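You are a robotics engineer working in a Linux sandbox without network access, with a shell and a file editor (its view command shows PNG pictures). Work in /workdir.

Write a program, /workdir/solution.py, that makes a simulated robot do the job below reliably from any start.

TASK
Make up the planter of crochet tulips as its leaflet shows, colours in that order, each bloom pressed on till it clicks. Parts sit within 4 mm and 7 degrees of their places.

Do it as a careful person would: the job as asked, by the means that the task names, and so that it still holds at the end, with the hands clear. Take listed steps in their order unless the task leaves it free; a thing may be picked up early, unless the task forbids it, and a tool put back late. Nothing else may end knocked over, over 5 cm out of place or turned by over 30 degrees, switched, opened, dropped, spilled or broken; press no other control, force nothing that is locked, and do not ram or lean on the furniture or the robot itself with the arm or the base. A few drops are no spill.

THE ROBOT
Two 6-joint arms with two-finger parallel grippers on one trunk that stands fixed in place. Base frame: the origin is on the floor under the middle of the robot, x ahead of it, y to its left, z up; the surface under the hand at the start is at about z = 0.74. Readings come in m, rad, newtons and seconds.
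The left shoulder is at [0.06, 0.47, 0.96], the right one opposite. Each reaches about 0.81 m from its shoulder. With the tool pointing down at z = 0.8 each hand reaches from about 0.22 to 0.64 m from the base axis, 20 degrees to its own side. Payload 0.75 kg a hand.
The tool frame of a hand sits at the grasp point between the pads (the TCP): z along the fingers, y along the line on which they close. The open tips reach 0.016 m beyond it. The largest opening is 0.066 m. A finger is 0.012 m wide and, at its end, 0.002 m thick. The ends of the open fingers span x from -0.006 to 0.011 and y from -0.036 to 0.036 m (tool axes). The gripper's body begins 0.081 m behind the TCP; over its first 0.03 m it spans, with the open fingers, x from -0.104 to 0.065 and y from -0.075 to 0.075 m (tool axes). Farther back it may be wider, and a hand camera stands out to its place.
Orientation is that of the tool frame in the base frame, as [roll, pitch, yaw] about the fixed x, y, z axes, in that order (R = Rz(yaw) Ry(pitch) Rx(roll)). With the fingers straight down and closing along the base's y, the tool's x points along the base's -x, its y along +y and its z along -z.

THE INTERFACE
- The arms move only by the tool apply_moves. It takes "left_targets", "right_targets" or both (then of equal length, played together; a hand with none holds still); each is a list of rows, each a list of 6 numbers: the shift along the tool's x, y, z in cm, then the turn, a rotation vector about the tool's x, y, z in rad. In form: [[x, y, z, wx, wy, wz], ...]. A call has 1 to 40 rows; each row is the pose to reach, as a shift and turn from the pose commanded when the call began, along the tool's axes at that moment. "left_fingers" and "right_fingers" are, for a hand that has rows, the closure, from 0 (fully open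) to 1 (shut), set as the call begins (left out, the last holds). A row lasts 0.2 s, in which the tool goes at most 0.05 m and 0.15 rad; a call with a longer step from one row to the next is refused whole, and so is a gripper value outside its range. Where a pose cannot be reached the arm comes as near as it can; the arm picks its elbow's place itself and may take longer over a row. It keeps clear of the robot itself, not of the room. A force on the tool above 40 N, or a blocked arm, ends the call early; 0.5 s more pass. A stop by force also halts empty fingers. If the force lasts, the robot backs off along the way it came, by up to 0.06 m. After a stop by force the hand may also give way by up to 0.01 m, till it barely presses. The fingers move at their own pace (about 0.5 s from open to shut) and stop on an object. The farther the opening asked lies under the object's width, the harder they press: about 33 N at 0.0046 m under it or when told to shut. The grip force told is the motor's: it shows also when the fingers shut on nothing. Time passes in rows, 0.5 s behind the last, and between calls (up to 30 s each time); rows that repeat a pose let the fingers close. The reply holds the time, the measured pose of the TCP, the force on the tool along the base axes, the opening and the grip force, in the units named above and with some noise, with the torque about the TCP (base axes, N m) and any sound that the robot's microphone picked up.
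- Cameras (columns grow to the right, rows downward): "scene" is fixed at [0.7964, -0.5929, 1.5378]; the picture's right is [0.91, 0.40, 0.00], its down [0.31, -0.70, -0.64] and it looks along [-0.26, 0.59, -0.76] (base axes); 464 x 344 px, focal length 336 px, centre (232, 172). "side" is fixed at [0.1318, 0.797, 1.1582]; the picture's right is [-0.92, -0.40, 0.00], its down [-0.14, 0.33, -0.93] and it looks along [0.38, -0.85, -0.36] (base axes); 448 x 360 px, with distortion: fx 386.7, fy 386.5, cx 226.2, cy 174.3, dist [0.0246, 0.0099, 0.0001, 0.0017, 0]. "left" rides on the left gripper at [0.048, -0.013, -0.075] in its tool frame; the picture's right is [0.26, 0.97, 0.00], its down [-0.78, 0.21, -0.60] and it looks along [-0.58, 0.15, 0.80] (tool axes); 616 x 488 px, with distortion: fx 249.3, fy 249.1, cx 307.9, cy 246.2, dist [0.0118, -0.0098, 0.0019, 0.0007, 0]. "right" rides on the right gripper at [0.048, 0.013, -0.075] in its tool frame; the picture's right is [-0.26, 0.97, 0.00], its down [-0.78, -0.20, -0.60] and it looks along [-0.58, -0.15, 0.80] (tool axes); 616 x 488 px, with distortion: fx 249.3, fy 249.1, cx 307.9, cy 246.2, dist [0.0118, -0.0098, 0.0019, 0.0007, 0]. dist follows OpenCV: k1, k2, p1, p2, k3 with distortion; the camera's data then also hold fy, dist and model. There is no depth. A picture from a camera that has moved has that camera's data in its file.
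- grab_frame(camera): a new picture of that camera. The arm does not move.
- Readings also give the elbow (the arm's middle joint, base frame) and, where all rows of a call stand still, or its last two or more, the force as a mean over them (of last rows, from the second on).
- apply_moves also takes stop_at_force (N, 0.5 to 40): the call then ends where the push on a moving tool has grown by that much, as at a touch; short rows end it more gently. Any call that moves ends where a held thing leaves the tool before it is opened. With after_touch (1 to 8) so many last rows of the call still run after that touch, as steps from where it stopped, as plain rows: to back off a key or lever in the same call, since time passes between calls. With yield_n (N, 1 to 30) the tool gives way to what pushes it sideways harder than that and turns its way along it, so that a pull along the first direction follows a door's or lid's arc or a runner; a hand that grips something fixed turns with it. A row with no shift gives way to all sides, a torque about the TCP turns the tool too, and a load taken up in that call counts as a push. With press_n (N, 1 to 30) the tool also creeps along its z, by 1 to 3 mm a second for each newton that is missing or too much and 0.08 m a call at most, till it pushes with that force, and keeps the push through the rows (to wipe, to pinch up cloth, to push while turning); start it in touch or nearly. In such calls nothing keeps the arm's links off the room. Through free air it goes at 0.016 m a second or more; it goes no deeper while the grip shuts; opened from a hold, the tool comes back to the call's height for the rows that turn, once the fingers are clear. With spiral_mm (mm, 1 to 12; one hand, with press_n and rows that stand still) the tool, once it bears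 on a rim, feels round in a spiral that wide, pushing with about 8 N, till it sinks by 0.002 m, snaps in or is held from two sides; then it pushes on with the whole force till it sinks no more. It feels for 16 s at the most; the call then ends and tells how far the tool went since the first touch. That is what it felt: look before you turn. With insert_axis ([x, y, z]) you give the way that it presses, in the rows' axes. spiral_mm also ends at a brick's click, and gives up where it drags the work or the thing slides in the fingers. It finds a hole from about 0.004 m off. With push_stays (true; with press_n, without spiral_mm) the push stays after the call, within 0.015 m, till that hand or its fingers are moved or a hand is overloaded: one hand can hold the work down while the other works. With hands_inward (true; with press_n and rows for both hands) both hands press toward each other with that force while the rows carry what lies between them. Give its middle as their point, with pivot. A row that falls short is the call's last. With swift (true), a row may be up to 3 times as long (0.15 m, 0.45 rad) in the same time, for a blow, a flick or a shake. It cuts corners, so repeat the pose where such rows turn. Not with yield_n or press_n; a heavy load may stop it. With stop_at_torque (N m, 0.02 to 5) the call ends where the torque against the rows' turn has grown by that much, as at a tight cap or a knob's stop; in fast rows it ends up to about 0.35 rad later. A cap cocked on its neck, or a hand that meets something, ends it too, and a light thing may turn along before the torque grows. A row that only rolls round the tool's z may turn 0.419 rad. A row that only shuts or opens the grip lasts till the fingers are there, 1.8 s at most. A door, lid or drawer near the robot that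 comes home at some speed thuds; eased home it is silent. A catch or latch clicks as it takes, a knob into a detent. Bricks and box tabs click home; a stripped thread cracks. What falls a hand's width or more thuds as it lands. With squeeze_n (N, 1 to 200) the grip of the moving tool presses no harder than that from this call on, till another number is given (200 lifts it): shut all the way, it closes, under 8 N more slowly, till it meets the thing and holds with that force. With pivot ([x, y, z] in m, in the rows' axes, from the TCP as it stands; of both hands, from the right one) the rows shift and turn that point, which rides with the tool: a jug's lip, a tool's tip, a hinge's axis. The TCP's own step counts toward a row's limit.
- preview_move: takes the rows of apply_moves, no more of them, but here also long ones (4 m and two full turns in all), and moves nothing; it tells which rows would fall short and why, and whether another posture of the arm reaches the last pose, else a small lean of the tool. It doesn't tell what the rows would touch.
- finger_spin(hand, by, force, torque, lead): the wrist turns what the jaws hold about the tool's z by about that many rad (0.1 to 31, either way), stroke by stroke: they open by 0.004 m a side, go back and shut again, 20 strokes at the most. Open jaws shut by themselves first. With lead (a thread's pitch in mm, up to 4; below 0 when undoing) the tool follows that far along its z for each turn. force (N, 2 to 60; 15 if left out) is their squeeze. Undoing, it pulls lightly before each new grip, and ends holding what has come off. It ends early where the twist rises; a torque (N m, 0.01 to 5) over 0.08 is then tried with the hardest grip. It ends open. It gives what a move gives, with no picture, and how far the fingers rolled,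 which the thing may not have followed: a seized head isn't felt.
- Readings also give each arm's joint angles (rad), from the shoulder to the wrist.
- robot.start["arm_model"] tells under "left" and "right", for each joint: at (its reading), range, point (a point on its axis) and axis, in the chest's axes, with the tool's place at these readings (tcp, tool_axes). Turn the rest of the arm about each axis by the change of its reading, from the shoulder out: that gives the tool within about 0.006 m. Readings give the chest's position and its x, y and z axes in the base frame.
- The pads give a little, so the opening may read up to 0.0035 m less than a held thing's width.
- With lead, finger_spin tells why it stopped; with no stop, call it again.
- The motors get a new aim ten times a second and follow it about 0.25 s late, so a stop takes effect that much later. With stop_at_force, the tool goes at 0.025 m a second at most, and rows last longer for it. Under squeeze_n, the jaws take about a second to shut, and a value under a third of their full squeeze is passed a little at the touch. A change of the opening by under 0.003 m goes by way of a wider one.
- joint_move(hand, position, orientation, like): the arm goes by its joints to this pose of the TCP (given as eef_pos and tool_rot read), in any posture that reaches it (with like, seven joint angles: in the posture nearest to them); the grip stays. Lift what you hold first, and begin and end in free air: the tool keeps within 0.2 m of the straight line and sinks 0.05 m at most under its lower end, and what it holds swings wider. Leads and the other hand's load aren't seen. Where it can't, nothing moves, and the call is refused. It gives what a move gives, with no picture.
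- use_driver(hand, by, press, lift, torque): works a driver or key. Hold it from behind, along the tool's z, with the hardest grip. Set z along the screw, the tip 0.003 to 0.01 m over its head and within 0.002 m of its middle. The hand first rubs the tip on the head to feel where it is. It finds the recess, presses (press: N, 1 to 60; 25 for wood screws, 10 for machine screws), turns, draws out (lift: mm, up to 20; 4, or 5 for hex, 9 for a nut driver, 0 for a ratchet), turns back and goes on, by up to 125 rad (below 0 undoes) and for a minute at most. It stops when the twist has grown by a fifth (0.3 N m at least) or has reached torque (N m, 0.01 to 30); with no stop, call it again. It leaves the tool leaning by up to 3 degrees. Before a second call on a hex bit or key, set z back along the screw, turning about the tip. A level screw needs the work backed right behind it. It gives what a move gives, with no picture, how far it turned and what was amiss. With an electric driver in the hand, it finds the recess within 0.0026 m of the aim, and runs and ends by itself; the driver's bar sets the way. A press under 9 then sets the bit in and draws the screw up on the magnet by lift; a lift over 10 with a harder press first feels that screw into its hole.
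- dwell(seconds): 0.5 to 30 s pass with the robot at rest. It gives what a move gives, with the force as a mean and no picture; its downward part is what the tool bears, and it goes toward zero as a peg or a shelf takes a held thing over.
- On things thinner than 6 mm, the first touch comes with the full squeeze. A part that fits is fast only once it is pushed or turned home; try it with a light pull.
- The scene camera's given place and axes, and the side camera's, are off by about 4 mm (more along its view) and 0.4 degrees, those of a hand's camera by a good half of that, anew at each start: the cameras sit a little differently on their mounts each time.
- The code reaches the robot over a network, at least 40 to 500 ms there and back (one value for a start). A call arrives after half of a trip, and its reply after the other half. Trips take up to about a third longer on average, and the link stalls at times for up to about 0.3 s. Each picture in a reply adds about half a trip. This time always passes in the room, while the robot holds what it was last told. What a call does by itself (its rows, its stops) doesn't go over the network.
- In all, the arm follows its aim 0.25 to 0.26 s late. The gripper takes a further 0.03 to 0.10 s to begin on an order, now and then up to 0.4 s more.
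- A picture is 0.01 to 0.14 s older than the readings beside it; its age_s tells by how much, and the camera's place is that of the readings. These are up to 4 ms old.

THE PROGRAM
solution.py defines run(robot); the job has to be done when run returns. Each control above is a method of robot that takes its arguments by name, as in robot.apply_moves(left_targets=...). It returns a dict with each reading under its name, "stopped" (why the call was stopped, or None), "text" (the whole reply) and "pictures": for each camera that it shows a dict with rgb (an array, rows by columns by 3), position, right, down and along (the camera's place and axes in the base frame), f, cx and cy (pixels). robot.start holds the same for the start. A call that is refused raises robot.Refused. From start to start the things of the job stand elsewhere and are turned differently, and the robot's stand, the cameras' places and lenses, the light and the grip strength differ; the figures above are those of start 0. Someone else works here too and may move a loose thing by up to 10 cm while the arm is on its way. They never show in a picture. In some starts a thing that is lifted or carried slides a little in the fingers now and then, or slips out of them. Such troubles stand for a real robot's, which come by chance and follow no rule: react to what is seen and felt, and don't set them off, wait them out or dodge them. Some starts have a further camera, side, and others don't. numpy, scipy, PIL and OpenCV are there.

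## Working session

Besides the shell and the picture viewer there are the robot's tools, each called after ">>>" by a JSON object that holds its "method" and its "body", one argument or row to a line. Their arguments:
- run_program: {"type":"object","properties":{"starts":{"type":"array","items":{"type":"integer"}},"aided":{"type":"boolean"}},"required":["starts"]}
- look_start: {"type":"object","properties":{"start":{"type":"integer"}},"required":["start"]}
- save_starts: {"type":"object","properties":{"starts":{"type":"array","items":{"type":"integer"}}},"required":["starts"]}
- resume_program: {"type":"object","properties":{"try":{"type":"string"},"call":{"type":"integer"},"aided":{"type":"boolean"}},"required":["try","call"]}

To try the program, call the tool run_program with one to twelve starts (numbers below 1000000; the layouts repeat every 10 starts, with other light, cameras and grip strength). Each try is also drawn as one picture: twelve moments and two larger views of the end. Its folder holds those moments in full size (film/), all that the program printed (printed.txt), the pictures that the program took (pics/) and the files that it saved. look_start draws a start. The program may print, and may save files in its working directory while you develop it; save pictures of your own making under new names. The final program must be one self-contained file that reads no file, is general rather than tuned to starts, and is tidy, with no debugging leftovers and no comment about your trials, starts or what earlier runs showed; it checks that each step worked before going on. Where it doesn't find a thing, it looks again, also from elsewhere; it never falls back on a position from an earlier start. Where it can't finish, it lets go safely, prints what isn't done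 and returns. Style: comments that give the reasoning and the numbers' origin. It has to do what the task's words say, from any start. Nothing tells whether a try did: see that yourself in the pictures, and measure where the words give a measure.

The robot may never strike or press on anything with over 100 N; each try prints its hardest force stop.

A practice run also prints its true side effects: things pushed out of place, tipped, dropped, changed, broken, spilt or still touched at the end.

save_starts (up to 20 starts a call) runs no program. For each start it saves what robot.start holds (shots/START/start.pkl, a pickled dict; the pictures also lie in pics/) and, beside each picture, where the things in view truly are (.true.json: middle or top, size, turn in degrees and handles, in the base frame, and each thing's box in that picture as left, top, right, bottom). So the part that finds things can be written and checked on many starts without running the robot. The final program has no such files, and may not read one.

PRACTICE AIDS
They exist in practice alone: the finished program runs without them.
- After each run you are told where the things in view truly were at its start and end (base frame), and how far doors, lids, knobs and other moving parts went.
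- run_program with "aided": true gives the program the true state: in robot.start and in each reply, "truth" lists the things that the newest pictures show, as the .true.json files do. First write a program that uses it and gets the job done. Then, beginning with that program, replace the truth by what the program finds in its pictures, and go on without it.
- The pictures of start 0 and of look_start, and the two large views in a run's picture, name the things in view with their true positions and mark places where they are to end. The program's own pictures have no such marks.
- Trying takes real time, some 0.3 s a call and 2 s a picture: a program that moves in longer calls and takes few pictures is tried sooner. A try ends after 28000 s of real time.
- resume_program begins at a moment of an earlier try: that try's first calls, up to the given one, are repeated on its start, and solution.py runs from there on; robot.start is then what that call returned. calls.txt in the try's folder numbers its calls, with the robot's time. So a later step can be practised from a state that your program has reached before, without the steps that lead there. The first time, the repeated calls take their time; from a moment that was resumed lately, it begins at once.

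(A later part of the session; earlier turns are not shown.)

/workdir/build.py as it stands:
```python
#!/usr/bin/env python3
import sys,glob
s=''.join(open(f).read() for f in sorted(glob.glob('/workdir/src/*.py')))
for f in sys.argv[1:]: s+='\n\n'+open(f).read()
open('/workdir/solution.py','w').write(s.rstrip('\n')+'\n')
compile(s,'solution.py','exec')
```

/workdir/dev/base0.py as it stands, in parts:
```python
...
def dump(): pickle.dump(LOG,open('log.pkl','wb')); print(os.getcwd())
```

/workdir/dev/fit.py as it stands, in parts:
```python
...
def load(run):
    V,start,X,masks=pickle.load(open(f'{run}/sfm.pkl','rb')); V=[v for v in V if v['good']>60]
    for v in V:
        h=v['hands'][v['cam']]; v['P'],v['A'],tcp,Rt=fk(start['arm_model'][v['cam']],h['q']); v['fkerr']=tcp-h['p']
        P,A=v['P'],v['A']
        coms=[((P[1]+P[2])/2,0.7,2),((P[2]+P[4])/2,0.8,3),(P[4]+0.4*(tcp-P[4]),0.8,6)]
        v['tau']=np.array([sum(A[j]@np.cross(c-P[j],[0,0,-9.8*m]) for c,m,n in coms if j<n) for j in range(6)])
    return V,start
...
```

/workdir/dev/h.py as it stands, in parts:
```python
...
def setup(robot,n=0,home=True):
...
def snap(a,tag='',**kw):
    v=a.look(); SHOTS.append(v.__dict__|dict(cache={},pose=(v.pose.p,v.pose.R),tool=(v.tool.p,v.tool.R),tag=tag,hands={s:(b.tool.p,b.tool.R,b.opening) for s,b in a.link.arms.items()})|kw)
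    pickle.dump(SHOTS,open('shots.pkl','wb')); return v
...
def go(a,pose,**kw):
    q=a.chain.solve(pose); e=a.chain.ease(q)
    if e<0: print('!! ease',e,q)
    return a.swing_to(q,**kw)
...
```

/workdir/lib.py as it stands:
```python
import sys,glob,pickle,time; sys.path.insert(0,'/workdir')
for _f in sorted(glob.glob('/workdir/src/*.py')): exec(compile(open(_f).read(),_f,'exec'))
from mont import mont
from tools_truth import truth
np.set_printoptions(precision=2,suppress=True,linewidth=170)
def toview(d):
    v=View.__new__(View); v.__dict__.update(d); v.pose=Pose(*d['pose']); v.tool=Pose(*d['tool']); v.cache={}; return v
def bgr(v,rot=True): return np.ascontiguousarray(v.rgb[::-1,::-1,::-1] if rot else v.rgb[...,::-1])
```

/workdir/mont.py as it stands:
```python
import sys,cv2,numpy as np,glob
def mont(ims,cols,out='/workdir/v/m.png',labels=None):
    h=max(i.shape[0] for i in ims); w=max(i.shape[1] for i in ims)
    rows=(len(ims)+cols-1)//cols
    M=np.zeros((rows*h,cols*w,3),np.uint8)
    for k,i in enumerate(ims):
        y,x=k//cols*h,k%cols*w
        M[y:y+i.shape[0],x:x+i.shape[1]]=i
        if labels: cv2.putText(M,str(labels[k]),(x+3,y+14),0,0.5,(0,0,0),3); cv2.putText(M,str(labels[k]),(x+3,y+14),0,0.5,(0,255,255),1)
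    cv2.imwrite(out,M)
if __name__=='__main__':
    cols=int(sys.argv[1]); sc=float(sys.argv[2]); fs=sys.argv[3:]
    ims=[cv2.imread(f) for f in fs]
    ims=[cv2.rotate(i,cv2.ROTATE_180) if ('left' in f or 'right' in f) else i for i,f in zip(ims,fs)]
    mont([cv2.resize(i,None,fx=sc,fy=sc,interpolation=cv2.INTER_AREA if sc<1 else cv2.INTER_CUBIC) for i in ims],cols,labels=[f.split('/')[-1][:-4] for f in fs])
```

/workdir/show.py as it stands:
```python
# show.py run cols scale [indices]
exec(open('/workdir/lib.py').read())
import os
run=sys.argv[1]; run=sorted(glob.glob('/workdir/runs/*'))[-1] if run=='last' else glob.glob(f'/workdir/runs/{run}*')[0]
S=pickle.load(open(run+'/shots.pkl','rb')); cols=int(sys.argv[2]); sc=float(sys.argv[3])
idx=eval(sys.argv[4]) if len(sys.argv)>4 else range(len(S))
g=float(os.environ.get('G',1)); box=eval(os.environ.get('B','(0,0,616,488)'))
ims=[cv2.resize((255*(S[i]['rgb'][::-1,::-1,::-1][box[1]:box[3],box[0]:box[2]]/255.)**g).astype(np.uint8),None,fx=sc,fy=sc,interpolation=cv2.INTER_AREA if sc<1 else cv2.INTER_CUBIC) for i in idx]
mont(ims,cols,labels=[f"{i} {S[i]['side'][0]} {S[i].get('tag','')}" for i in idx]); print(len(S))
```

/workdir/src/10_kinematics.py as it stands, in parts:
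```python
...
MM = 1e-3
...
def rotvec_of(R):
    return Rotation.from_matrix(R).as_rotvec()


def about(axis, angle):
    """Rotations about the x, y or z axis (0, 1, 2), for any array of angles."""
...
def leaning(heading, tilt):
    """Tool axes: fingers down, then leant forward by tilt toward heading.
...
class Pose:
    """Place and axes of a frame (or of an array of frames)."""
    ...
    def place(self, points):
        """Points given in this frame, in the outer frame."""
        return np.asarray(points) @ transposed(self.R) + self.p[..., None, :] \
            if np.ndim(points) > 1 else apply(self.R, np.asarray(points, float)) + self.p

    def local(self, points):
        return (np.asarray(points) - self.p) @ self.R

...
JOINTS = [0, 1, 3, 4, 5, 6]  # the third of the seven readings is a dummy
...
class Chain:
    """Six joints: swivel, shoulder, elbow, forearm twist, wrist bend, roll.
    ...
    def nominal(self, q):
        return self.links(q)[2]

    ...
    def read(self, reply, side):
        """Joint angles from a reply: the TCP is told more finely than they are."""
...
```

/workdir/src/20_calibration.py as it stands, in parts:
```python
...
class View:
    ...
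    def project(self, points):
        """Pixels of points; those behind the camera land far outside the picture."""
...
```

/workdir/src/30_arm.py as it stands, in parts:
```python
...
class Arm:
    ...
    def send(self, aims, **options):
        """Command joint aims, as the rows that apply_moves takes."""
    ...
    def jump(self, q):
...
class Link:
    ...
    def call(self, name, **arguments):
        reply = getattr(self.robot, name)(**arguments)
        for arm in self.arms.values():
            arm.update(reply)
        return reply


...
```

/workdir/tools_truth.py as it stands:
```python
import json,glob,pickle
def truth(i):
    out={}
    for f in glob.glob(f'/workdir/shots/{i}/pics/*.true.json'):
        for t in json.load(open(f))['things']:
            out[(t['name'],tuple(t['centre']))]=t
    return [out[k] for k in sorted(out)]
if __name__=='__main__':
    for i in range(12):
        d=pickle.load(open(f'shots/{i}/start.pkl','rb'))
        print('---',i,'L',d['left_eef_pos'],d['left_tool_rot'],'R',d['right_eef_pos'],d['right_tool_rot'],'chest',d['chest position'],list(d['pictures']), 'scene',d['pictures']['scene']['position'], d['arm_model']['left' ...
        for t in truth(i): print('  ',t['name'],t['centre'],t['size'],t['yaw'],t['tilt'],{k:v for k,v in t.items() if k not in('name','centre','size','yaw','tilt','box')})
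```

View /workdir/v/m.png

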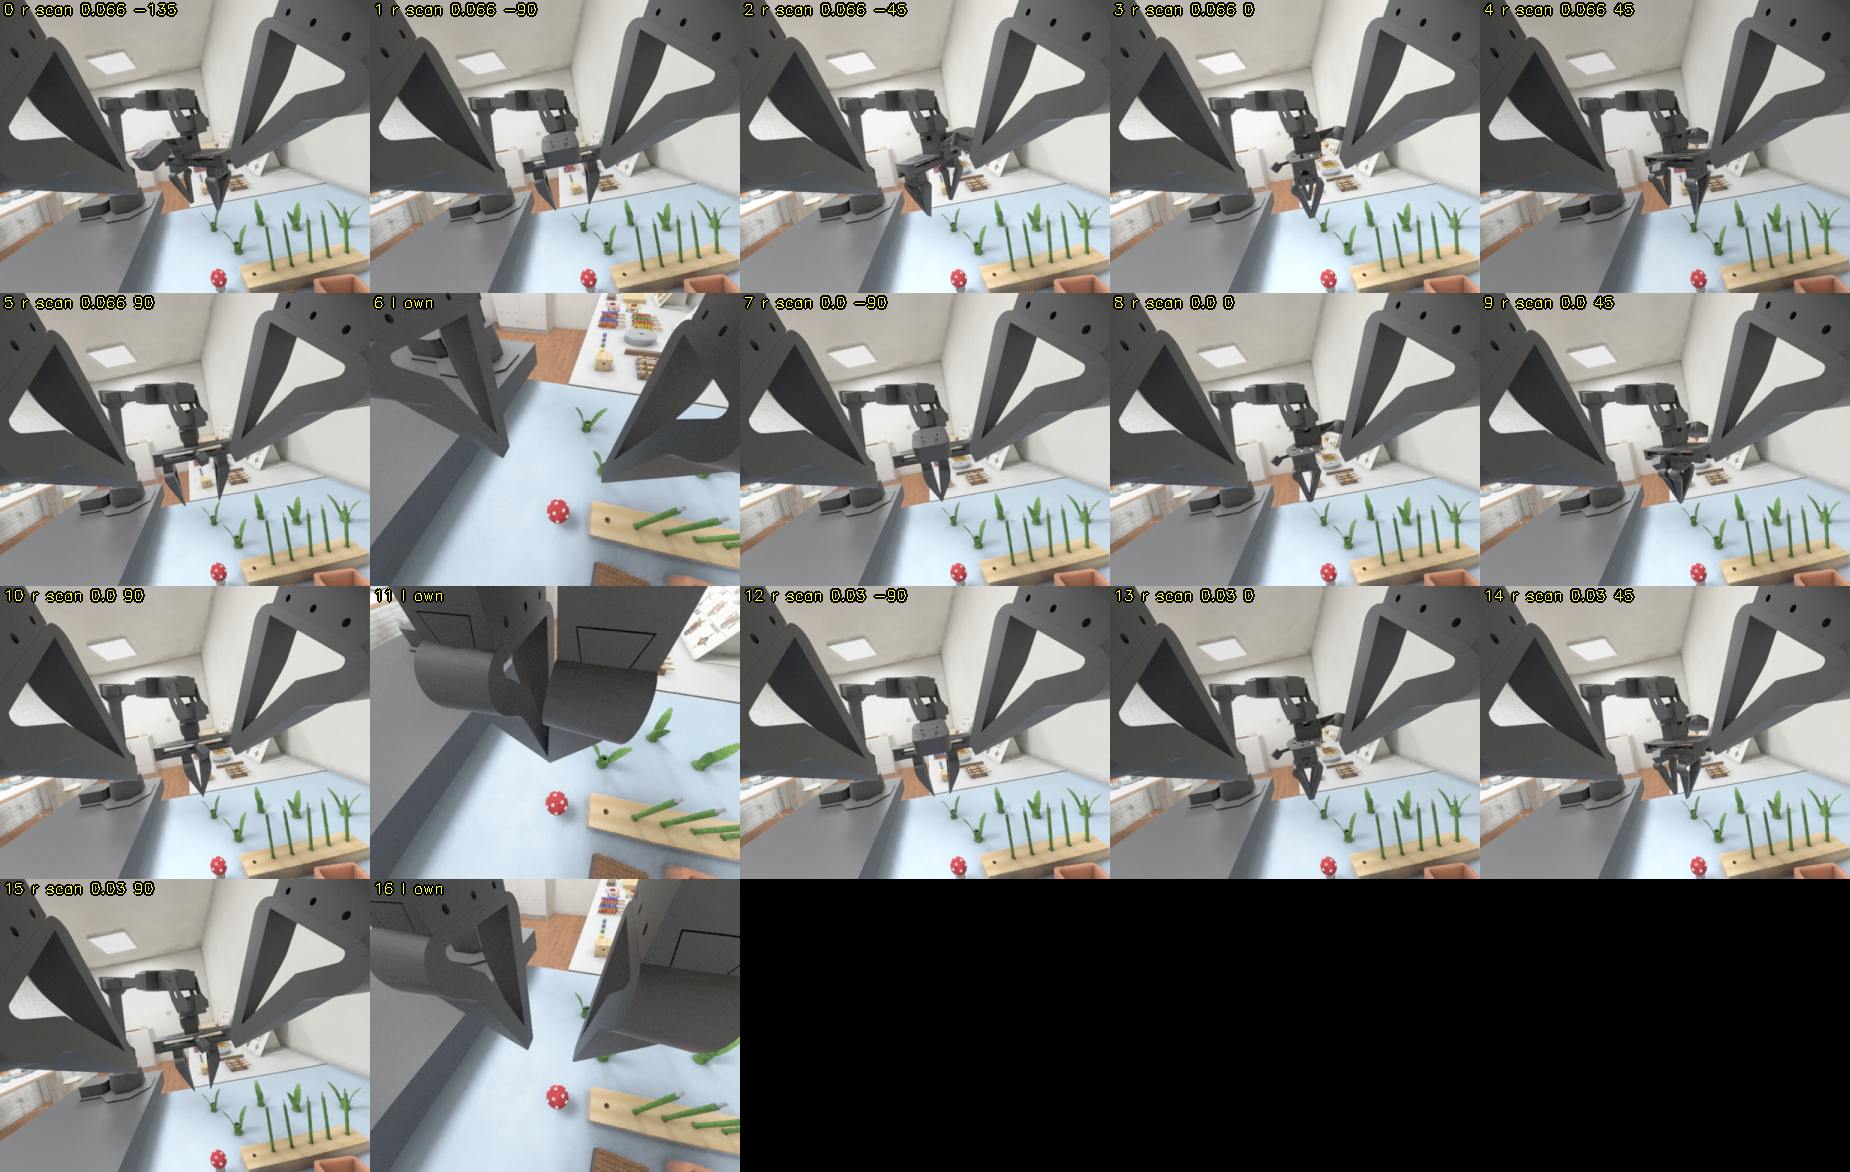

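```bash
cd /workdir && cat > dev/g1.py <<'E'
exec(open('/workdir/lib.py').read())
S=pickle.load(open('runs/009_start0/shots.pkl','rb'))
ims=[]
for i,plane in ((3,'x'),(1,'y'),(5,'y'),(10,'y')):
    v=toview(S[i]); T=Pose(*S[i]['hands']['left'][:2])
    k=3.0 # px per mm
    a,z=np.meshgrid(np.arange(-125,125,1/k),np.arange(-260,40,1/k))
    P=np.zeros(a.shape+(3,)); P[...,0 if plane=='x' else 1]=a*MM; P[...,2]=z*MM
    uv=v.project(T.place(P.reshape(-1,3))).reshape(a.shape+(2,)).astype(np.float32)
    im=cv2.remap(v.rgb[...,::-1],uv[...,0],uv[...,1],cv2.INTER_CUBIC); im=(255*(im/255.)**0.55).astype(np.uint8)
    for g in range(-120,121,20): cv2.line(im,(int((g+125)*k),0),(int((g+125)*k),900),(0,0,255) if g==0 else (0,200,0),1); cv2.putText(im,str(g),(int((g+125)*k)+2,890),0,0.4,(255,0,0),1)
    for g in range(-260,41,20): cv2.line(im,(0,int((g+260)*k)),(750,int((g+260)*k)),(0,0,255) if g==0 else (0,200,0),1); cv2.putText(im,str(g),(2,int((g+260)*k)-2),0,0.4,(255,0,0),1)
    ims.append(im); print(T.local(v.pose.p))
mont(ims[:2],2)
mont(ims[2:],2,out='/workdir/v/m2.png')
E
python3 dev/g1.py
```

```text
[-0.   -0.29 -0.14]
[-0.29  0.   -0.14]
[ 0.29  0.   -0.14]
[ 0.29  0.   -0.14]
```

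View /workdir/v/m.png

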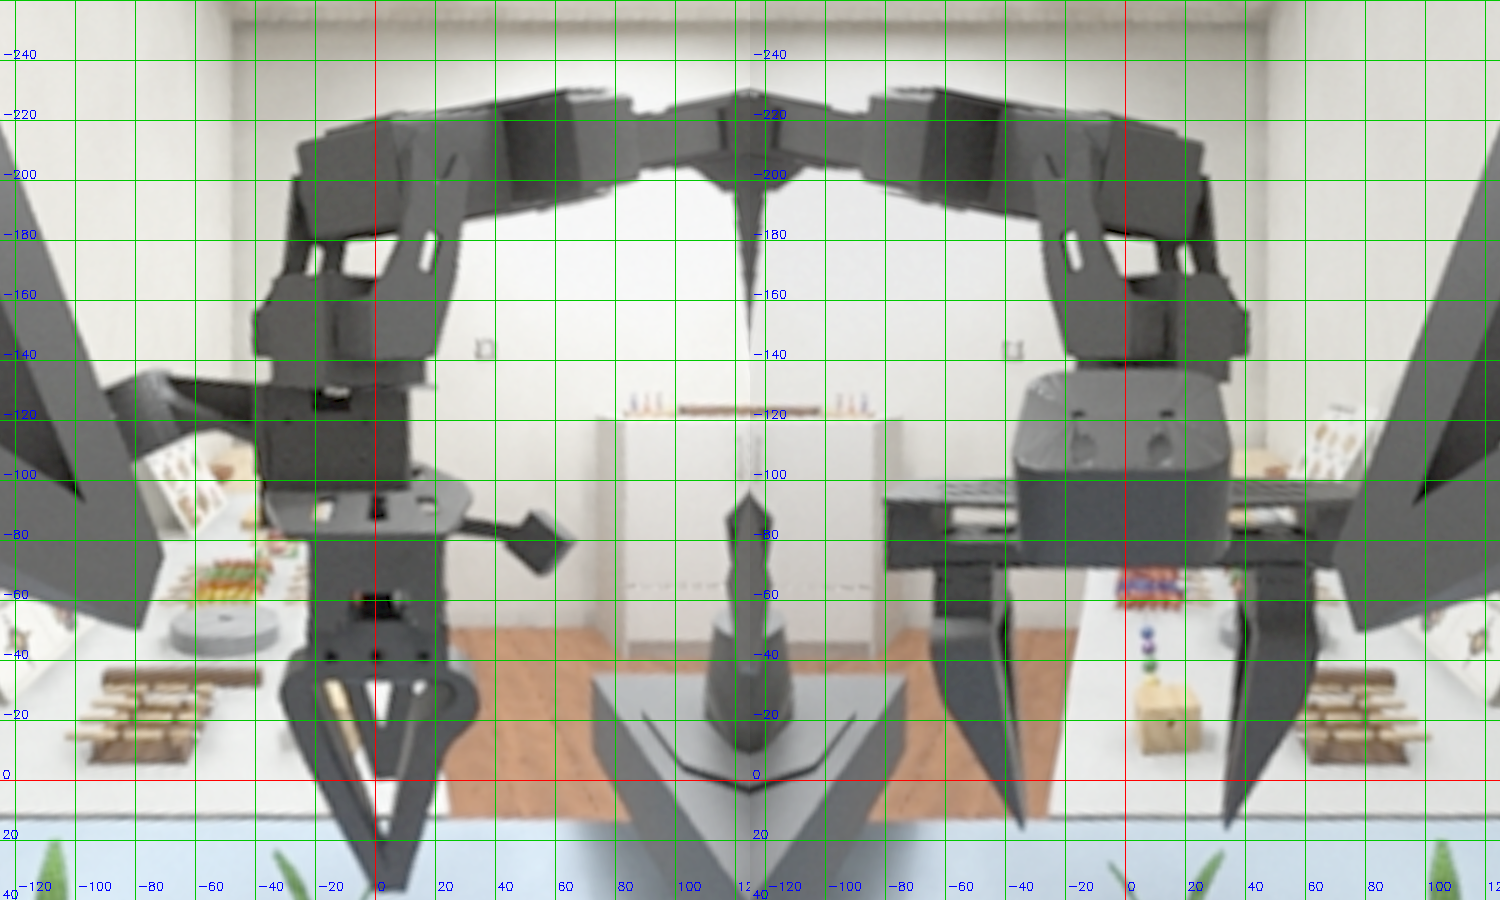

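```bash
cd /workdir
cat > dev/e6.py <<'E'
def run(robot):
    link,L,R=setup(robot); log=[]
    g=Pose(np.array([0.48,0.15,0.97]),leaning(-0.6,0.5)); go(L,g)
    a0=L.aim.copy()
    seq=list(range(0,24))+list(range(24,-24,-1))+list(range(-24,12,2))
    for k in seq:
        r=L.send(np.array([a0+k*1e-3])); log.append((k,L.q.copy(),np.array(r['left_joint angles'])[JOINTS]*L.chain.sign,r['time_s']))
    print(r['text'])
    pickle.dump((a0,log),open('log.pkl','wb'))
    for k,q,c,t in log: print(k,((q-a0)*1e3).round(1))
E
./build.py dev/h.py dev/e6.py
```

```text
(no output)
```

>>> {"method": "run_program", "body": {
  "starts": [0],
  "aided": true
}}

```text
start 0: the program ran to its end; ended at 104 s after 93 calls; force stops 0; side effects: none; picture: runs/010_start0/film.png
truly, at the start (base frame, m): clay planter middle [0.561, -0.029, 0.763], turned -94.0 degrees; soil pad middle [0.449, -0.032, 0.766], turned -95.0 degrees; tulip stem middle [0.484, 0.173, 0.814], turned -87.0 degrees; leaf pair middle [0.385, 0.372, 0.776], turned 102.0 degrees; tulip stem middle [0.524, 0.174, 0.814], turned -87.0 degrees; leaf pair middle [0.629, 0.311, 0.776], turned 122.0 degrees; tulip stem middle [0.57, 0.175, 0.814], turned -87.0 degrees; leaf pair middle [0.752, 0.285, 0.776], turned -144.0 degrees; tulip stem middle [0.608, 0.178, 0.814], turned -87.0 degrees; leaf pair middle [0.435, 0.265, 0.776], turned -83.0 degrees; tulip stem middle [0.651, 0.177, 0.814], turned -87.0 degrees; leaf pair middle [0.543, 0.359, 0.776], turned -13.0 degrees; crochet toadstool middle [0.364, 0.159, 0.769], turned 75.0 degrees; tulip bloom middle [0.646, -0.225, 0.76], turned 17.0 degrees; tulip bloom middle [0.481, -0.249, 0.76], turned 111.0 degrees; tulip bloom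 middle [0.545, -0.308, 0.76], turned 111.0 degrees
truly, at the end (base frame, m): clay planter middle [0.561, -0.029, 0.763], turned -94.0 degrees; soil pad middle [0.449, -0.032, 0.766], turned -95.0 degrees; tulip stem middle [0.484, 0.173, 0.814], turned -87.0 degrees; leaf pair middle [0.385, 0.372, 0.776], turned 102.0 degrees; tulip stem middle [0.524, 0.174, 0.814], turned -87.0 degrees; leaf pair middle [0.629, 0.311, 0.776], turned 122.0 degrees; tulip stem middle [0.57, 0.175, 0.814], turned -87.0 degrees; leaf pair middle [0.752, 0.285, 0.776], turned -144.0 degrees; tulip stem middle [0.608, 0.178, 0.814], turned -87.0 degrees; leaf pair middle [0.435, 0.265, 0.776], turned -83.0 degrees; tulip stem middle [0.651, 0.177, 0.814], turned -87.0 degrees; leaf pair middle [0.543, 0.359, 0.776], turned -13.0 degrees; crochet toadstool middle [0.364, 0.159, 0.769], turned 75.0 degrees; tulip bloom middle [0.646, -0.225, 0.76], turned 17.0 degrees; tulip bloom middle [0.481, -0.249, 0.76], turned 111.0 degrees; tulip bloom middle [0.545, -0.308, 0.76], turned 111.0 degrees
.9]
23 [20.2 29.7 27.6 17.1 27.6 24. ]
24 [20.9 29.7 30.2 17.2 25.  24.2]
23 [21.  30.2 30.5 17.2 26.1 24.2]
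22 [20.7 30.4 30.3 17.1 27.5 24.2]
21 [21.  30.3 30.5 17.9 26.6 23.9]
20 [20.7 30.  32.3 20.4 18.9 23.8]
19 [20.6 30.5 31.6 20.7 21.1 23.6]
18 [20.7 31.  30.1 17.8 23.4 23. ]
17 [19.7 31.4 27.9 19.2 22.4 18.2]
16 [18.9 31.  28.2 17.4 17.5 17.6]
15 [17.6 31.2 28.2 17.3 18.3 15.1]
14 [17.5 30.8 28.3 18.3 11.5 12.5]
13 [14.2 31.1 28.2 20.1  9.5  8.8]
12 [14.  30.9 27.7 19.4 14.   8.4]
11 [11.8 31.5 25.9 21.  16.9  3.5]
10 [10.9 30.8 26.2 20.4 10.7  2.9]
9 [10.9 30.6 25.8 18.7 10.8  2.6]
8 [10.6 30.4 25.2 18.8 11.5  3.4]
7 [10.5 30.4 22.5  0.4 12.  14.3]
6 [ 9.7 30.2 21.7  8.9 10.7  8.3]
5 [ 8.8 29.7 19.3  8.8 10.1  8. ]
4 [ 8.8 30.1 17.9  7.3  8.7  7.6]
3 [ 8.1 30.3 14.2  7.1 10.6  6.6]
2 [ 4.3 29.9 14.1  6.1  9.8  3.4]
1 [ 4.5 29.2 14.6  3.6  7.8  3.5]
0 [ 4.7 29.  11.3  0.4 10.1  3. ]
-1 [ 3.3 28.9  7.6  0.8 14.2  1.3]
-2 [ 3.1 28.3  7.7 -6.5  5.   1.9]
-3 [ 3.  28.   7.4 -6.5  5.3  1.9]
-4 [-1.7 26.9  7.3  0.7  1.  -7.2]
-5 [-1.7 26.4  7.1 -7.7  0.9  1.2]
-6 [-1.9 26.1  6.1 -3.4  1.3 -2.3]
-7 [-3.  26.1  5.5 -9.2 -2.3 -3.3]
-8 [-3.8 25.1  5.4 -9.3 -2.2 -3.6]
-9 [-3.6 24.3  4.3 -9.3  0.2 -3.5]
-10 [ -8.2  20.2   3.8  -5.4  -4.7 -12.9]
-11 [ -8.7  19.7   2.8  -5.2  -2.8 -13.2]
-12 [-12.1  20.1  -0.8  -5.   -2.1 -18. ]
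-13 [-12.7  18.7  -1.1 -10.7  -7.2 -18.2]
-14 [-12.7  17.9  -1.3 -10.6  -5.6 -18.1]
-15 [-12.7  15.1  -5.3 -12.5 -12.3 -15.5]
-16 [-12.7  14.5  -5.5 -13.6 -12.2 -15. ]
-17 [-12.7  14.3  -5.1 -13.8 -11.9 -15.8]
-18 [-13.6  13.8  -5.7 -13.3  -9.4 -17.9]
-19 [-14.7  13.4  -8.2 -14.4  -5.3 -18. ]
-20 [-15.3  13.2  -9.6 -23.4  -8.6 -14.6]
-21 [-16.4  12.7  -9.4 -19.3 -11.6 -17.9]
-22 [-17.8  12.6 -11.6 -17.6  -8.9 -21. ]
-23 [-22.2   8.6 -12.1 -16.3 -12.9 -26.4]
-24 [-22.1   8.  -12.6 -26.9 -15.6 -19.7]
-22 [-21.6   7.4 -12.2 -29.6 -19.1 -15.1]
-20 [-21.8   7.3 -12.8 -18.5 -15.6 -15.1]
-18 [-21.6   7.  -10.2 -18.3 -19.5 -15. ]
-16 [-15.8   6.5  -9.3 -23.1 -15.1  -7.9]
-14 [-16.1   6.   -8.4 -12.1  -9.2 -10.8]
-12 [-15.7   6.4  -5.  -12.  -13.7 -10.7]
-10 [-12.3   5.9  -3.9 -15.5  -8.4  -3.8]
-8 [-12.5   5.7   0.2 -10.8 -11.1  -3.5]
-6 [ -7.9   5.7   0.1 -14.1  -4.1   2.9]
-4 [-7.1  5.8  0.6  3.3 -3.4 -9.5]
-2 [-5.6  6.   1.5 -4.8  2.  -2.6]
0 [-4.2  6.6  2.9 -5.4  4.1  0.4]
2 [-3.3 11.2  4.2 -3.5 10.7  3.5]
4 [ 1.6 11.5  8.2 -3.3  4.7  8.4]
6 [ 2.7 11.7 12.6 -3.5  6.9 10.7]
8 [ 4.7 16.2 14.5 -0.1 14.2 13.2]
10 [ 6.3 16.6 14.4  9.  15.4 13.8]
```

```bash
cd /workdir && head -c 1500 runs/010_start0/printed.txt; cat > dev/t6.py <<'E'
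exec(open('/workdir/lib.py').read())
a0,log=pickle.load(open('runs/010_start0/log.pkl','rb')); ch=Chain(pickle.load(open('shots/0/start.pkl','rb')),'left')
print(a0)
for k,q,c,t in log[8:]:
    A=ch.nominal(a0+k*1e-3); Q=ch.nominal(q); B=about(2,q[0])
    print('%3d'%k,'%6.1f'%t,((Q.p-A.p)@B/MM).round(1),(rotvec_of(Q.R@A.R.T)@B*1e3).round(1),((q-a0)*1e3-k).round(1),((c-q)*1e3).round(1))
E
python3 dev/t6.py
```

```text
time_s: 103.9
left_eef_pos: [0.4786, 0.153, 0.9713]
left_tool_rot: [-3.124, 0.508, 2.588]
left_contact_force: [0.0, -0.9, 1.9]
left_torque: [0.02, 0.12, -0.01]
left_gripper_width: 0.066
left_grasp_force: 0.0
left_joint angles: [0.661, 0.281, 0.0, 1.58, -0.051, 0.775, 0.131]
left_elbow: [0.1711, 0.384, 1.2321]
right_eef_pos: [0.3313, -0.4225, 1.0285]
right_tool_rot: [-3.105, 0.108, 3.091]
right_contact_force: [0.2, 0.5, 0.6]
right_torque: [-0.02, 0.0, -0.02]
right_gripper_width: 0.066
right_grasp_force: 0.0
right_joint angles: [0.22, -0.332, 0.0, 2.023, -0.066, 1.356, 0.283]
right_elbow: [0.0189, -0.479, 1.263]
left joints allow a turn about the tool's z of: [3.142, -2.793]
chest position: [0.0001, -0.0001, 0.9601]
chest axes: [[1.0, 0.0, 0.0], [0.0, 1.0, 0.0], [0.0, 0.0, 1.0]]
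0 [ 0.1 18.   7.6 -1.7  9.  -0.7]
1 [ 0.3 17.8  7.8 -1.4  6.2 -0.1]
2 [-0.1 18.6  7.7 -1.   3.7 -0.4]
3 [ 0.4 18.5  8.9  4.   1.6 -0.8]
4 [ 1.  18.1  9.4 -0.1  5.4  4.3]
5 [ 1.6 18.1 12.5  0.2  1.2  4.4]
6 [ 1.8 18.5 12.5  0.2 11.5  5.7]
7 [ 3.1 18.6 12.4 -0.4 11.4  7.4]
8 [ 4.9 18.7 13.   2.2  8.  10.2]
9 [ 5.1 18.3 15.9 10.  10.6 10.4]
10 [ 5.3 18.7 16.8  9.8  6.8 10.6]
11 [ 5.3 19.1 18.1 16.3  7.1  6.1]
12 [ 5.4 19.4 18.4 16.3  6.8  6.2]
13 [10.4 20.  19.4  7.4 10.5 15.1]
14 [10.9 21.7 19.9  7.3 11.8 15.4]
15 [11.3 22.3 21.4  7.1 10.3 15.6]
16 [11.8 26.6 21.8 12.  20.2 15.1]
17 [12.5 26.7 22.3 12.1 19.  15.4]
18 [15.3 27.1 22.1 12.2 18.8 18.1]
19 [15.4 27.1 23.  13.  19.4 18.3]
20 [17.5 27.4 27.2 12.[-0.67  0.26  1.56  0.04  0.76 -0.14]
  8   17.1 [-1.1 -2.4 -7.6] [-4.5 15.7 -3.3] [-3.1 10.7  5.  -5.8 -0.   2.2] [ 0.  -0.6  0.1  0.1  1.2  0.4]
  9   18.2 [-1.9 -1.9 -7.7] [ 1.6 17.9 -5.3] [-3.9  9.3  6.9  1.   1.6  1.4] [-0.1 -0.3  0.1  0.3  0.6  0.2]
 10   19.3 [-1.1 -2.5 -6.9] [ 0.  12.4 -5.3] [-4.7  8.7  6.8 -0.2 -3.2  0.6] [-0.4  0.4 -0.8  0.5  0.3 -0. ]
 11   20.3 [-1.  -2.3 -6.6] [ 2.6 11.1 -3.2] [-5.7  8.1  7.1  5.3 -3.9 -4.9] [-0.3  0.  -0.  -0.   0.1  0.5]
 12   21.4 [-0.6 -2.9 -5.8] [ 1.2  8.4 -3.1] [-6.6  7.4  6.4  4.3 -5.2 -5.8] [-0.4 -0.3 -0.4 -0.1  0.3  0.4]
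 13   22.5 [-1.2 -2.2 -6. ] [-4.4 11.1 -3. ] [-2.6  7.   6.4 -5.6 -2.5  2.1] [-0.4  1.1  0.6 -0.1  0.6  0.5]
 14   23.6 [-1.1 -2.6 -6.1] [-5.9 11.4 -2.4] [-3.1  7.7  5.9 -6.7 -2.2  1.4] [-1.  -0.6  0.2  0.   0.4  0.2]
 15   24.7 [-0.8 -3.1 -5.8] [-7.4  9.  -2.1] [-3.7  7.3  6.4 -7.9 -4.7  0.6] [0.7 0.8 0.7 0.2 0.8 0. ]
 16   25.7 [-2.2 -2.7 -8.2] [-4.3 20.6 -2. ] [-4.2 10.6  5.8 -4.   4.2 -0.9] [ 0.2 -0.5  0.2  0.3  1.   0.5]
 17   26.8 [-1.7 -3.  -7.3] [-5.4 16.9 -1.6] [-4.5  9.7  5.3 -4.9  2.  -1.6] [-0.5 -0.6 -0.3  0.2  0.2  0.2]
 18   27.9 [-1.2 -2.2 -6.4] [-5.5 14.  -1. ] [-2.7  9.1  4.1 -5.8  0.8  0.1] [-0.4 -1.  -0.   0.1  0.3  0.5]
 19   29.0 [-1.1 -2.7 -5.9] [-6.1 12.5 -1.2] [-3.6  8.1  4.  -6.   0.4 -0.7] [-0.4 -1.   0.  -0.7 -0.2  0.3]
 20   30.0 [-1.7 -2.4 -6.6] [-6.8 13.6 -1. ] [-2.5  7.4  7.2 -7.5 -1.1  0.8] [-0.5  0.7 -0.2 -0.2  0.2 -0.2]
 21   31.1 [-1.3 -2.9 -5.8] [-8.2 11.  -1.5] [-3.2  6.7  6.5 -9.  -2.3  1. ] [-0.9  0.4 -0.5  0.3  0.5  0.6]
 22   32.2 [-2.4 -2.8 -6.4] [-4.7 17.8 -2.3] [-4.2  7.1  5.8 -4.9  4.9 -0.1] [-0.9  1.   0.2  0.2 -0.8  0.7]
 23   33.2 [-2.  -2.2 -5.7] [-5.1 16.  -1.6] [-2.8  6.7  4.6 -5.9  4.6  1. ] [-0.2  0.4  0.5  0.2  0.6  0.6]
 24   34.3 [-1.8 -2.6 -5.4] [-6.3 12.9 -1.1] [-3.1  5.7  6.2 -6.8  1.   0.2] [-0.9  0.4 -0.1  0.   0.1  0.4]
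 23   35.4 [-2.6 -1.9 -6.9] [-4.9 17.9 -1.2] [-2.   7.2  7.5 -5.8  3.1  1.2] [-1.  -0.1 -0.5  0.1  0.   0.3]
 22   36.4 [-3.2 -1.3 -8. ] [-3.6 22.3 -1.4] [-1.3  8.4  8.3 -4.9  5.5  2.2] [-0.8 -0.3 -0.2  0.2  0.6  0.4]
 21   37.5 [-3.5 -0.4 -9. ] [-1.5 24.6 -1.4] [-0.   9.3  9.5 -3.1  5.6  2.9] [-1.  -0.2 -0.5 -0.6 -0.5  0.6]
 20   38.6 [-3.1  0.4 -9.8] [ 2.1 21.3 -2.8] [ 0.7 10.  12.3  0.4 -1.1  3.8] [-0.7  0.1 -0.2  0.9  0.3  0.8]
 19   39.6 [ -3.7   1.1 -10.9] [ 3.8 26.3 -2.9] [ 1.6 11.5 12.6  1.7  2.1  4.6] [-0.6  1.6  0.5  0.6  0.1  1. ]
 18   40.7 [ -4.2   1.4 -11.9] [ 2.2 30.8 -1.4] [ 2.7 13.  12.1 -0.2  5.4  5. ] [-0.7  1.1 -0.1 -0.5 -0.3 -0.4]
 17   41.9 [ -3.8   1.8 -12.1] [ 2.8 30.7  1.3] [ 2.7 14.4 10.9  2.2  5.4  1.2] [0.3 0.7 0.1 0.1 0.8 0.4]
 16   43.0 [ -3.4   1.7 -12.6] [ 2.1 28.8  1.1] [ 2.9 15.  12.2  1.4  1.5  1.6] [ 0.1  1.  -0.1 -0.1  0.7 -0. ]
 15   44.0 [ -4.    1.7 -13.8] [ 2.3 32.7  2. ] [ 2.6 16.2 13.2  2.3  3.3  0.1] [-0.6  0.9 -0.1 -0.  -0.2  0.5]
 14   45.1 [ -3.3   2.4 -14. ] [ 3.4 28.6  3.5] [ 3.5 16.8 14.3  4.3 -2.5 -1.5] [-0.6  1.2 -0.2 -1.1 -0.4 -0.9]
 13   46.2 [ -3.3   1.6 -14.9] [ 4.7 29.6  2.6] [ 1.2 18.1 15.2  7.1 -3.5 -4.2] [-0.3  1.  -0.1 -0.8 -0.3 -0.2]
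 12   47.2 [ -4.4   2.1 -16. ] [ 5.4 36.5  3. ] [ 2.  18.9 15.7  7.4  2.  -3.6] [-0.   1.2 -0.6 -0.1  0.2  0.2]
 11   48.3 [ -4.8   1.9 -16.9] [ 6.1 41.1  4.7] [ 0.8 20.5 14.9 10.   5.9 -7.5] [0.2 0.6 1.2 0.2 1.2 0.1]
 10   49.3 [ -4.2   1.9 -17.1] [ 6.5 37.4  4.1] [ 0.9 20.8 16.2 10.4  0.7 -7.1] [ 1.1 -0.7 -1.1  0.9  0.4  0.7]
  9   50.3 [ -4.5   2.4 -17.9] [ 6.2 40.   4.8] [ 1.9 21.6 16.8  9.7  1.8 -6.4] [-0.9 -0.6 -0.7  0.6  0.4  1. ]
  8   51.4 [ -4.9   2.9 -18.6] [ 8.2 42.9  3.7] [ 2.6 22.4 17.2 10.8  3.5 -4.6] [-0.7 -0.3 -0.2  0.5  0.7  0.2]
  7   52.7 [ -4.7   1.  -18.8] [-2.6 44.1 -0.7] [ 3.5 23.4 15.5 -6.6  5.   7.3] [-0.6 -0.3 -0.4 -0.1  0.1 -0.7]
  6   53.8 [ -4.6   2.4 -19.2] [ 4.  44.6  1.1] [ 3.7 24.2 15.7  2.9  4.7  2.3] [ 0.3 -0.1  0.4  0.4  0.4  0.3]
  5   54.8 [ -4.3   2.6 -19. ] [ 5.3 44.2  0.4] [ 3.8 24.7 14.3  3.8  5.1  3. ] [-0.9  0.4  0.7  0.5  1.   0.6]
  4   55.9 [ -4.1   3.  -19.6] [ 5.1 44.9  0.9] [ 4.8 26.1 13.9  3.3  4.7  3.6] [-0.8 -0.   0.1 -0.1  0.5  1. ]
  3   57.0 [ -3.8   3.3 -19.5] [ 5.9 46.1  1.2] [ 5.1 27.3 11.2  4.1  7.6  3.6] [-0.2 -0.2  0.8  0.2  0.6 -0. ]
  2   58.2 [ -4.    1.9 -20.1] [ 4.7 47.7  0.4] [ 2.3 27.9 12.1  4.1  7.8  1.4] [0.6 0.2 1.  1.2 1.4 0.2]
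  1   59.2 [ -4.2   2.2 -20.8] [ 3.9 48.6  0.9] [ 3.5 28.2 13.6  2.6  6.8  2.5] [ 0.5 -1.1  0.5 -0.3  1.4  0.1]
  0   60.3 [ -4.1   2.6 -20.7] [ 2.1 50.4  2.4] [ 4.7 29.  11.3  0.4 10.1  3. ] [ 0.3 -0.9 -0.2 -0.1  1.1  0.6]
 -1   61.3 [ -4.3   2.6 -20.7] [ 3.2 53.7  2.5] [ 4.3 29.9  8.6  1.8 15.2  2.3] [-0.4 -0.8  0.5 -0.5 -0.1  0.3]
 -2   62.4 [ -3.1   2.2 -20.6] [-2.1 47.1  3.3] [ 5.1 30.3  9.7 -4.5  7.   3.9] [-0.2 -0.2  0.4 -0.2  0.1 -0.3]
 -3   63.4 [ -3.5   2.8 -21.4] [-0.7 49.7  3.1] [ 6.  31.  10.4 -3.5  8.3  4.9] [-0.1  0.1  0.7 -0.2 -0.1 -0.3]
 -4   64.5 [ -3.1   1.9 -21.3] [ 3.  47.1  3.9] [ 2.3 30.9 11.3  4.7  5.  -3.2] [-0.3 -0.8  0.8 -0.5  1.1 -0.2]
 -5   65.6 [ -3.4   1.4 -22. ] [ 0.7 49.6 -1.1] [ 3.3 31.4 12.1 -2.7  5.9  6.2] [-0.4 -0.3  0.9  1.   1.2  0.4]
 -6   66.7 [ -3.6   2.6 -22.6] [ 4.6 51.5  0.6] [ 4.1 32.1 12.1  2.6  7.3  3.7] [-0.2 -0.  -0.  -0.4  0.9 -0.1]
 -7   67.8 [ -3.2   1.8 -23.1] [-0.1 50.4  1.6] [ 4.  33.1 12.5 -2.2  4.7  3.7] [-1.  -0.1  0.6  0.5  0.4 -0.1]
 -8   68.8 [ -3.5   2.1 -23.5] [ 1.2 52.4  1. ] [ 4.2 33.1 13.4 -1.3  5.8  4.4] [-0.2  0.   0.7  0.6  0.4  0.2]
 -9   69.9 [ -4.1   2.9 -23.9] [ 2.8 55.9  1.1] [ 5.4 33.3 13.3 -0.3  9.2  5.5] [-0.5  0.8 -0.2  0.6 -0.   0.1]
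-10   70.9 [ -3.5   1.6 -22.1] [ 3.  49.3  3.3] [ 1.8 30.2 13.8  4.6  5.3 -2.9] [ 1.2  0.9  0.3  0.7 -0.1  0.5]
-11   72.0 [ -4.    2.1 -22.7] [ 4.5 52.7  2.9] [ 2.3 30.7 13.8  5.8  8.2 -2.2] [-0.3 -0.6 -0.8  0.5 -0.1  0.8]
-12   73.2 [ -3.5   0.9 -22.6] [ 3.7 53.1  3.5] [-0.1 32.1 11.2  7.   9.9 -6. ] [-0.9 -1.  -0.2  0.2  0.2  0.6]
-13   74.3 [ -2.9   0.5 -22.3] [-0.4 49.3  4.2] [ 0.3 31.7 11.9  2.3  5.8 -5.2] [-0.3 -0.6  0.2 -0.1  0.3  0.7]
-14   75.3 [ -3.5   1.2 -23. ] [ 1.1 52.9  4.2] [ 1.3 31.9 12.7  3.4  8.4 -4.1] [-0.4  0.1  0.3 -0.1  0.8  0.7]
-15   76.5 [ -1.8   1.6 -20.3] [ 2.2 42.5  2.2] [ 2.3 30.1  9.7  2.5  2.7 -0.5] [-0.4  1.   0.3  0.8  0.5  1.1]
-16   77.6 [ -2.2   2.1 -20.9] [ 3.  44.8  2. ] [ 3.3 30.5 10.5  2.4  3.8  1. ] [-0.4 -0.4  0.5 -0.1  0.4  0.6]
-17   78.6 [ -2.7   2.7 -22.1] [ 3.9 48.2  2.6] [ 4.3 31.3 11.9  3.2  5.1  1.2] [-0.3 -0.2 -0.9  0.1  0.1 -0.6]
-18   79.6 [ -3.3   3.  -22.9] [ 4.8 52.7  3.4] [ 4.4 31.8 12.3  4.7  8.6  0.1] [-0.4  0.3 -0.2 -0.4  0.6  0.5]
-19   80.7 [ -3.7   3.  -23.2] [ 5.2 57.   2.7] [ 4.3 32.4 10.8  4.6 13.7  1. ] [0.6 0.7 0.2 0.7 0.4 0.6]
-20   81.8 [ -3.2   2.1 -23.3] [-0.2 55.1  1.2] [ 4.7 33.2 10.4 -3.4 11.4  5.4] [ 1.3 -0.1 -0.4  0.7 -0.3  0.1]
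-21   82.8 [ -3.1   2.7 -23.8] [ 3.5 54.8  1.8] [ 4.6 33.7 11.6  1.7  9.4  3.1] [ 0.4  0.3 -0.5  0.6 -0.3  0.5]
-22   83.8 [ -3.3   2.9 -24.2] [ 5.  58.   2.6] [ 4.2 34.6 10.4  4.4 13.1  1. ] [-0.2  0.5 -0.3 -0.1  0.1 -0.4]
-23   84.9 [ -3.    1.3 -22.5] [ 4.7 52.5  2.2] [ 0.8 31.6 10.9  6.7 10.1 -3.4] [ 1.2  0.5  0.1  0.6  1.1 -0. ]
-24   85.9 [ -2.7   0.7 -22.8] [-0.4 51.8 -0.8] [ 1.9 32.  11.4 -2.9  8.4  4.3] [ 1.  -0.9  0.7  1.2  0.8  0.3]
-22   87.0 [ -1.6  -0.8 -20.1] [-3.5 42.  -3.5] [ 0.4 29.4  9.8 -7.6  2.9  6.9] [ 0.6 -0.3  0.3 -0.1  0.3  0.7]
-20   88.1 [ -1.4  -0.7 -18.1] [ 4.2 39.  -6.1] [-1.8 27.3  7.2  1.5  4.4  4.9] [ 0.7 -0.2  0.8  0.8  0.8  0.6]
-18   89.1 [ -0.6  -2.  -16.4] [ 1.3 31.4 -6.1] [-3.6 25.   7.8 -0.3 -1.5  3. ] [0.6 0.1 0.2 0.6 0.7 0.6]
-16   90.2 [ -0.9  -0.9 -14.9] [-2.4 30.3 -4.8] [ 0.2 22.5  6.7 -7.1  0.9  8.1] [-0.2 -0.4 -0.7  0.4  0.2  0.5]
-14   91.2 [ -1.4  -0.8 -13.4] [ 3.6 30.4 -5.1] [-2.1 20.   5.6  1.9  4.8  3.2] [0.  0.1 0.4 0.4 0.4 0.4]
-12   92.3 [ -0.8  -2.  -12.5] [ 0.7 23.8 -4.8] [-3.7 18.4  7.  -0.  -1.7  1.3] [-0.4 -0.4  0.1  0.3 -0.2  0.2]
-10   93.4 [ -1.2  -2.  -11.1] [-2.  23.8 -6.1] [-2.3 15.9  6.1 -5.5  1.6  6.2] [-0.8  0.2 -1.1 -0.2 -0.4  0.4]
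 -8   94.5 [ -1.   -2.8 -10.3] [-0.3 18.9 -7.7] [-4.5 13.7  8.2 -2.8 -3.1  4.5] [-0.6  0.4  0.8  0.1  1.3  0.1]
 -6   95.5 [-1.5 -2.1 -8.9] [-3.1 19.9 -7.4] [-1.9 11.7  6.1 -8.1  1.9  8.9] [0.9 0.4 1.  0.4 1.2 0.7]
 -4   96.6 [-0.9 -0.7 -7. ] [ 4.1 14.8 -0.3] [-3.1  9.8  4.6  7.3  0.6 -5.5] [ 0.1  0.3  0.5 -0.   0.5  0.1]
 -2   97.6 [-1.3 -2.3 -6.1] [-3.  15.5 -2.2] [-3.6  8.   3.5 -2.8  4.  -0.6] [-0.5  0.1 -0.5  0.1  0.2  0.2]
  0   98.7 [-1.3 -2.9 -5.1] [-5.  13.6 -2.9] [-4.2  6.6  2.9 -5.4  4.1  0.4] [ 0.1 -0.5 -0.9  0.7  0.   1.2]
  2   99.7 [-1.8 -3.5 -6.7] [-4.5 20.2 -4.7] [-5.3  9.2  2.2 -5.5  8.7  1.5] [-0.8 -0.1 -0.1 -0.2  0.4  0.1]
  4  100.8 [-1.  -2.3 -5.7] [-4.8 12.5 -4.2] [-2.4  7.5  4.2 -7.3  0.7  4.4] [-0.7 -0.4 -0.2 -0.4  0.5  0.2]
  6  101.8 [-1.7 -3.  -5.7] [-6.8 13.4 -4.7] [-3.3  5.7  6.6 -9.5  0.9  4.7] [ 0.2  1.4  0.4 -0.2  0.2 -0.1]
  8  102.9 [-2.6 -2.8 -7.5] [-5.1 21.1 -5.3] [-3.3  8.2  6.5 -8.1  6.2  5.2] [ 0.3 -0.1  0.5  0.4 -0.   0.4]
 10  103.9 [-2.  -2.  -5.7] [ 0.9 16.6 -6.4] [-3.7  6.6  4.4 -1.   5.4  3.8] [ 0.6 -0.5  0.6  0.3  0.7 -0.2]
```

```bash
cd /workdir && cat > dev/e7.py <<'E'
def run(robot):
    link,L,R=setup(robot); log=[]
    g=Pose(np.array([0.48,0.15,0.97]),leaning(-0.6,0.5)); go(L,g)
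    a0=L.aim.copy()
    def rec(tag,f,n):
        Q=[]
        for i in range(n): f(i); Q.append(L.q-a0)
        Q=np.array(Q)*1e3; print(tag); print(Q.T.round(0).astype(int))
    rec('zero',lambda i:L.send(np.array([a0])),10)
    rec('tiny',lambda i:L.send(np.array([a0+(i%2)*2e-5])),10)
    rec('AB',lambda i:L.send(np.array([a0-0.04,a0-0.04,a0-0.02,a0,a0,a0])),10)
    rec('jump',lambda i:(L.send(np.array([a0-0.04]*2)),L.jump(a0)),6)
    rec('steps',lambda i:L.send(np.array([a0+np.array([0,0,0,0,0,2e-3*i])]*2)),12)
E
./build.py dev/h.py dev/e7.py
```

```text
(no output)
```

>>> {"method": "run_program", "body": {
  "starts": [0],
  "aided": true
}}

```text
start 0: the program crashed; ended at 29 s after 24 calls; force stops 0; side effects: none; picture: runs/011_start0/film.png
truly, at the start (base frame, m): clay planter middle [0.561, -0.029, 0.763], turned -94.0 degrees; soil pad middle [0.449, -0.032, 0.766], turned -95.0 degrees; tulip stem middle [0.484, 0.173, 0.814], turned -87.0 degrees; leaf pair middle [0.385, 0.372, 0.776], turned 102.0 degrees; tulip stem middle [0.524, 0.174, 0.814], turned -87.0 degrees; leaf pair middle [0.629, 0.311, 0.776], turned 122.0 degrees; tulip stem middle [0.57, 0.175, 0.814], turned -87.0 degrees; leaf pair middle [0.752, 0.285, 0.776], turned -144.0 degrees; tulip stem middle [0.608, 0.178, 0.814], turned -87.0 degrees; leaf pair middle [0.435, 0.265, 0.776], turned -83.0 degrees; tulip stem middle [0.651, 0.177, 0.814], turned -87.0 degrees; leaf pair middle [0.543, 0.359, 0.776], turned -13.0 degrees; crochet toadstool middle [0.364, 0.159, 0.769], turned 75.0 degrees; tulip bloom middle [0.646, -0.225, 0.76], turned 17.0 degrees; tulip bloom middle [0.481, -0.249, 0.76], turned 111.0 degrees; tulip bloom middle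 [0.545, -0.308, 0.76], turned 111.0 degrees
truly, at the end (base frame, m): clay planter middle [0.561, -0.029, 0.763], turned -94.0 degrees; soil pad middle [0.449, -0.032, 0.766], turned -95.0 degrees; tulip stem middle [0.484, 0.173, 0.814], turned -87.0 degrees; leaf pair middle [0.385, 0.372, 0.776], turned 102.0 degrees; tulip stem middle [0.524, 0.174, 0.814], turned -87.0 degrees; leaf pair middle [0.629, 0.311, 0.776], turned 122.0 degrees; tulip stem middle [0.57, 0.175, 0.814], turned -87.0 degrees; leaf pair middle [0.752, 0.285, 0.776], turned -144.0 degrees; tulip stem middle [0.608, 0.178, 0.814], turned -87.0 degrees; leaf pair middle [0.435, 0.265, 0.776], turned -83.0 degrees; tulip stem middle [0.651, 0.177, 0.814], turned -87.0 degrees; leaf pair middle [0.543, 0.359, 0.776], turned -13.0 degrees; crochet toadstool middle [0.364, 0.159, 0.769], turned 75.0 degrees; tulip bloom middle [0.646, -0.225, 0.76], turned 17.0 degrees; tulip bloom middle [0.481, -0.249, 0.76], turned 111.0 degrees; tulip bloom middle [0.545, -0.308, 0.76], turned 111.0 degrees
zero
[[-1 -1 -1 -1 -1 -1 -1 -1  0  0]
 [19 19 19 18 18 18 18 18 18 18]
 [ 5  5  5  5  5  5  5  5  5  5]
 [-5 -5 -5 -5 -5 -6 -6 -6 -6 -6]
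 [ 9  9  9  9 10  9  9 11 11 11]
 [ 6  6  6  6  6  6  6  6  6  6]]
tiny
[[ 0  0  0  0  0  1  1  1  1  1]
 [18 18 18 18 18 18 18 18 18 18]
 [ 4  4  4  4  4  4  4  4  4  4]
 [-6 -7 -7 -7 -7 -7 -7 -7 -7 -7]
 [11 11 11 11 11 11 11 11 11 11]
 [ 6  7  7  8  8  8  8  8  8  8]]
Traceback (most recent call last):
  File "solution.py", line 630, in run
    rec('AB',lambda i:L.send(np.array([a0-0.04,a0-0.04,a0-0.02,a0,a0,a0])),10)
    ~~~^^^^^^^^^^^^^^^^^^^^^^^^^^^^^^^^^^^^^^^^^^^^^^^^^^^^^^^^^^^^^^^^^^^^^^^
  File "solution.py", line 626, in rec
    for i in range(n): f(i); Q.append(L.q-a0)
                       ~^^^
  File "solution.py", line 630, in <lambda>
    rec('AB',lambda i:L.send(np.array([a0-0.04,a0-0.04,a0-0.02,a0,a0,a0])),10)
                      ~~~~~~^^^^^^^^^^^^^^^^^^^^^^^^^^^^^^^^^^^^^^^^^^^^^^
  File "solution.py", line 511, in send
    reply = self.link.call("apply_moves", **options, **{
  File "solution.py", line 579, in call
    reply = getattr(self.robot, name)(**arguments)
Refused: row 1 steps farther than a row can; nothing moved
```

```bash
cd /workdir && sed -i "/rec('zero'/d; /rec('tiny'/d; s/np.array(\[a0-0.04,a0-0.04,a0-0.02,a0,a0,a0\])/np.array([a0-0.02,a0-0.04,a0-0.04,a0-0.02,a0,a0,a0])/; s/np.array(\[a0-0.04\]\*2)/np.array([a0-0.02,a0-0.04])/" dev/e7.py && cat >> dev/e7.py <<'E'
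    def cart(d):
        return L.link.call('apply_moves',left_targets=[list(d)]*2)
    a0=L.aim.copy()
    rec('z 0.3mm',lambda i:cart([0,0,0.03,0,0,0]),24)
    rec('y 0.3mm',lambda i:cart([0,0.03,0,0,0,0]),24)
E
./build.py dev/h.py dev/e7.py
```

```text
(no output)
```

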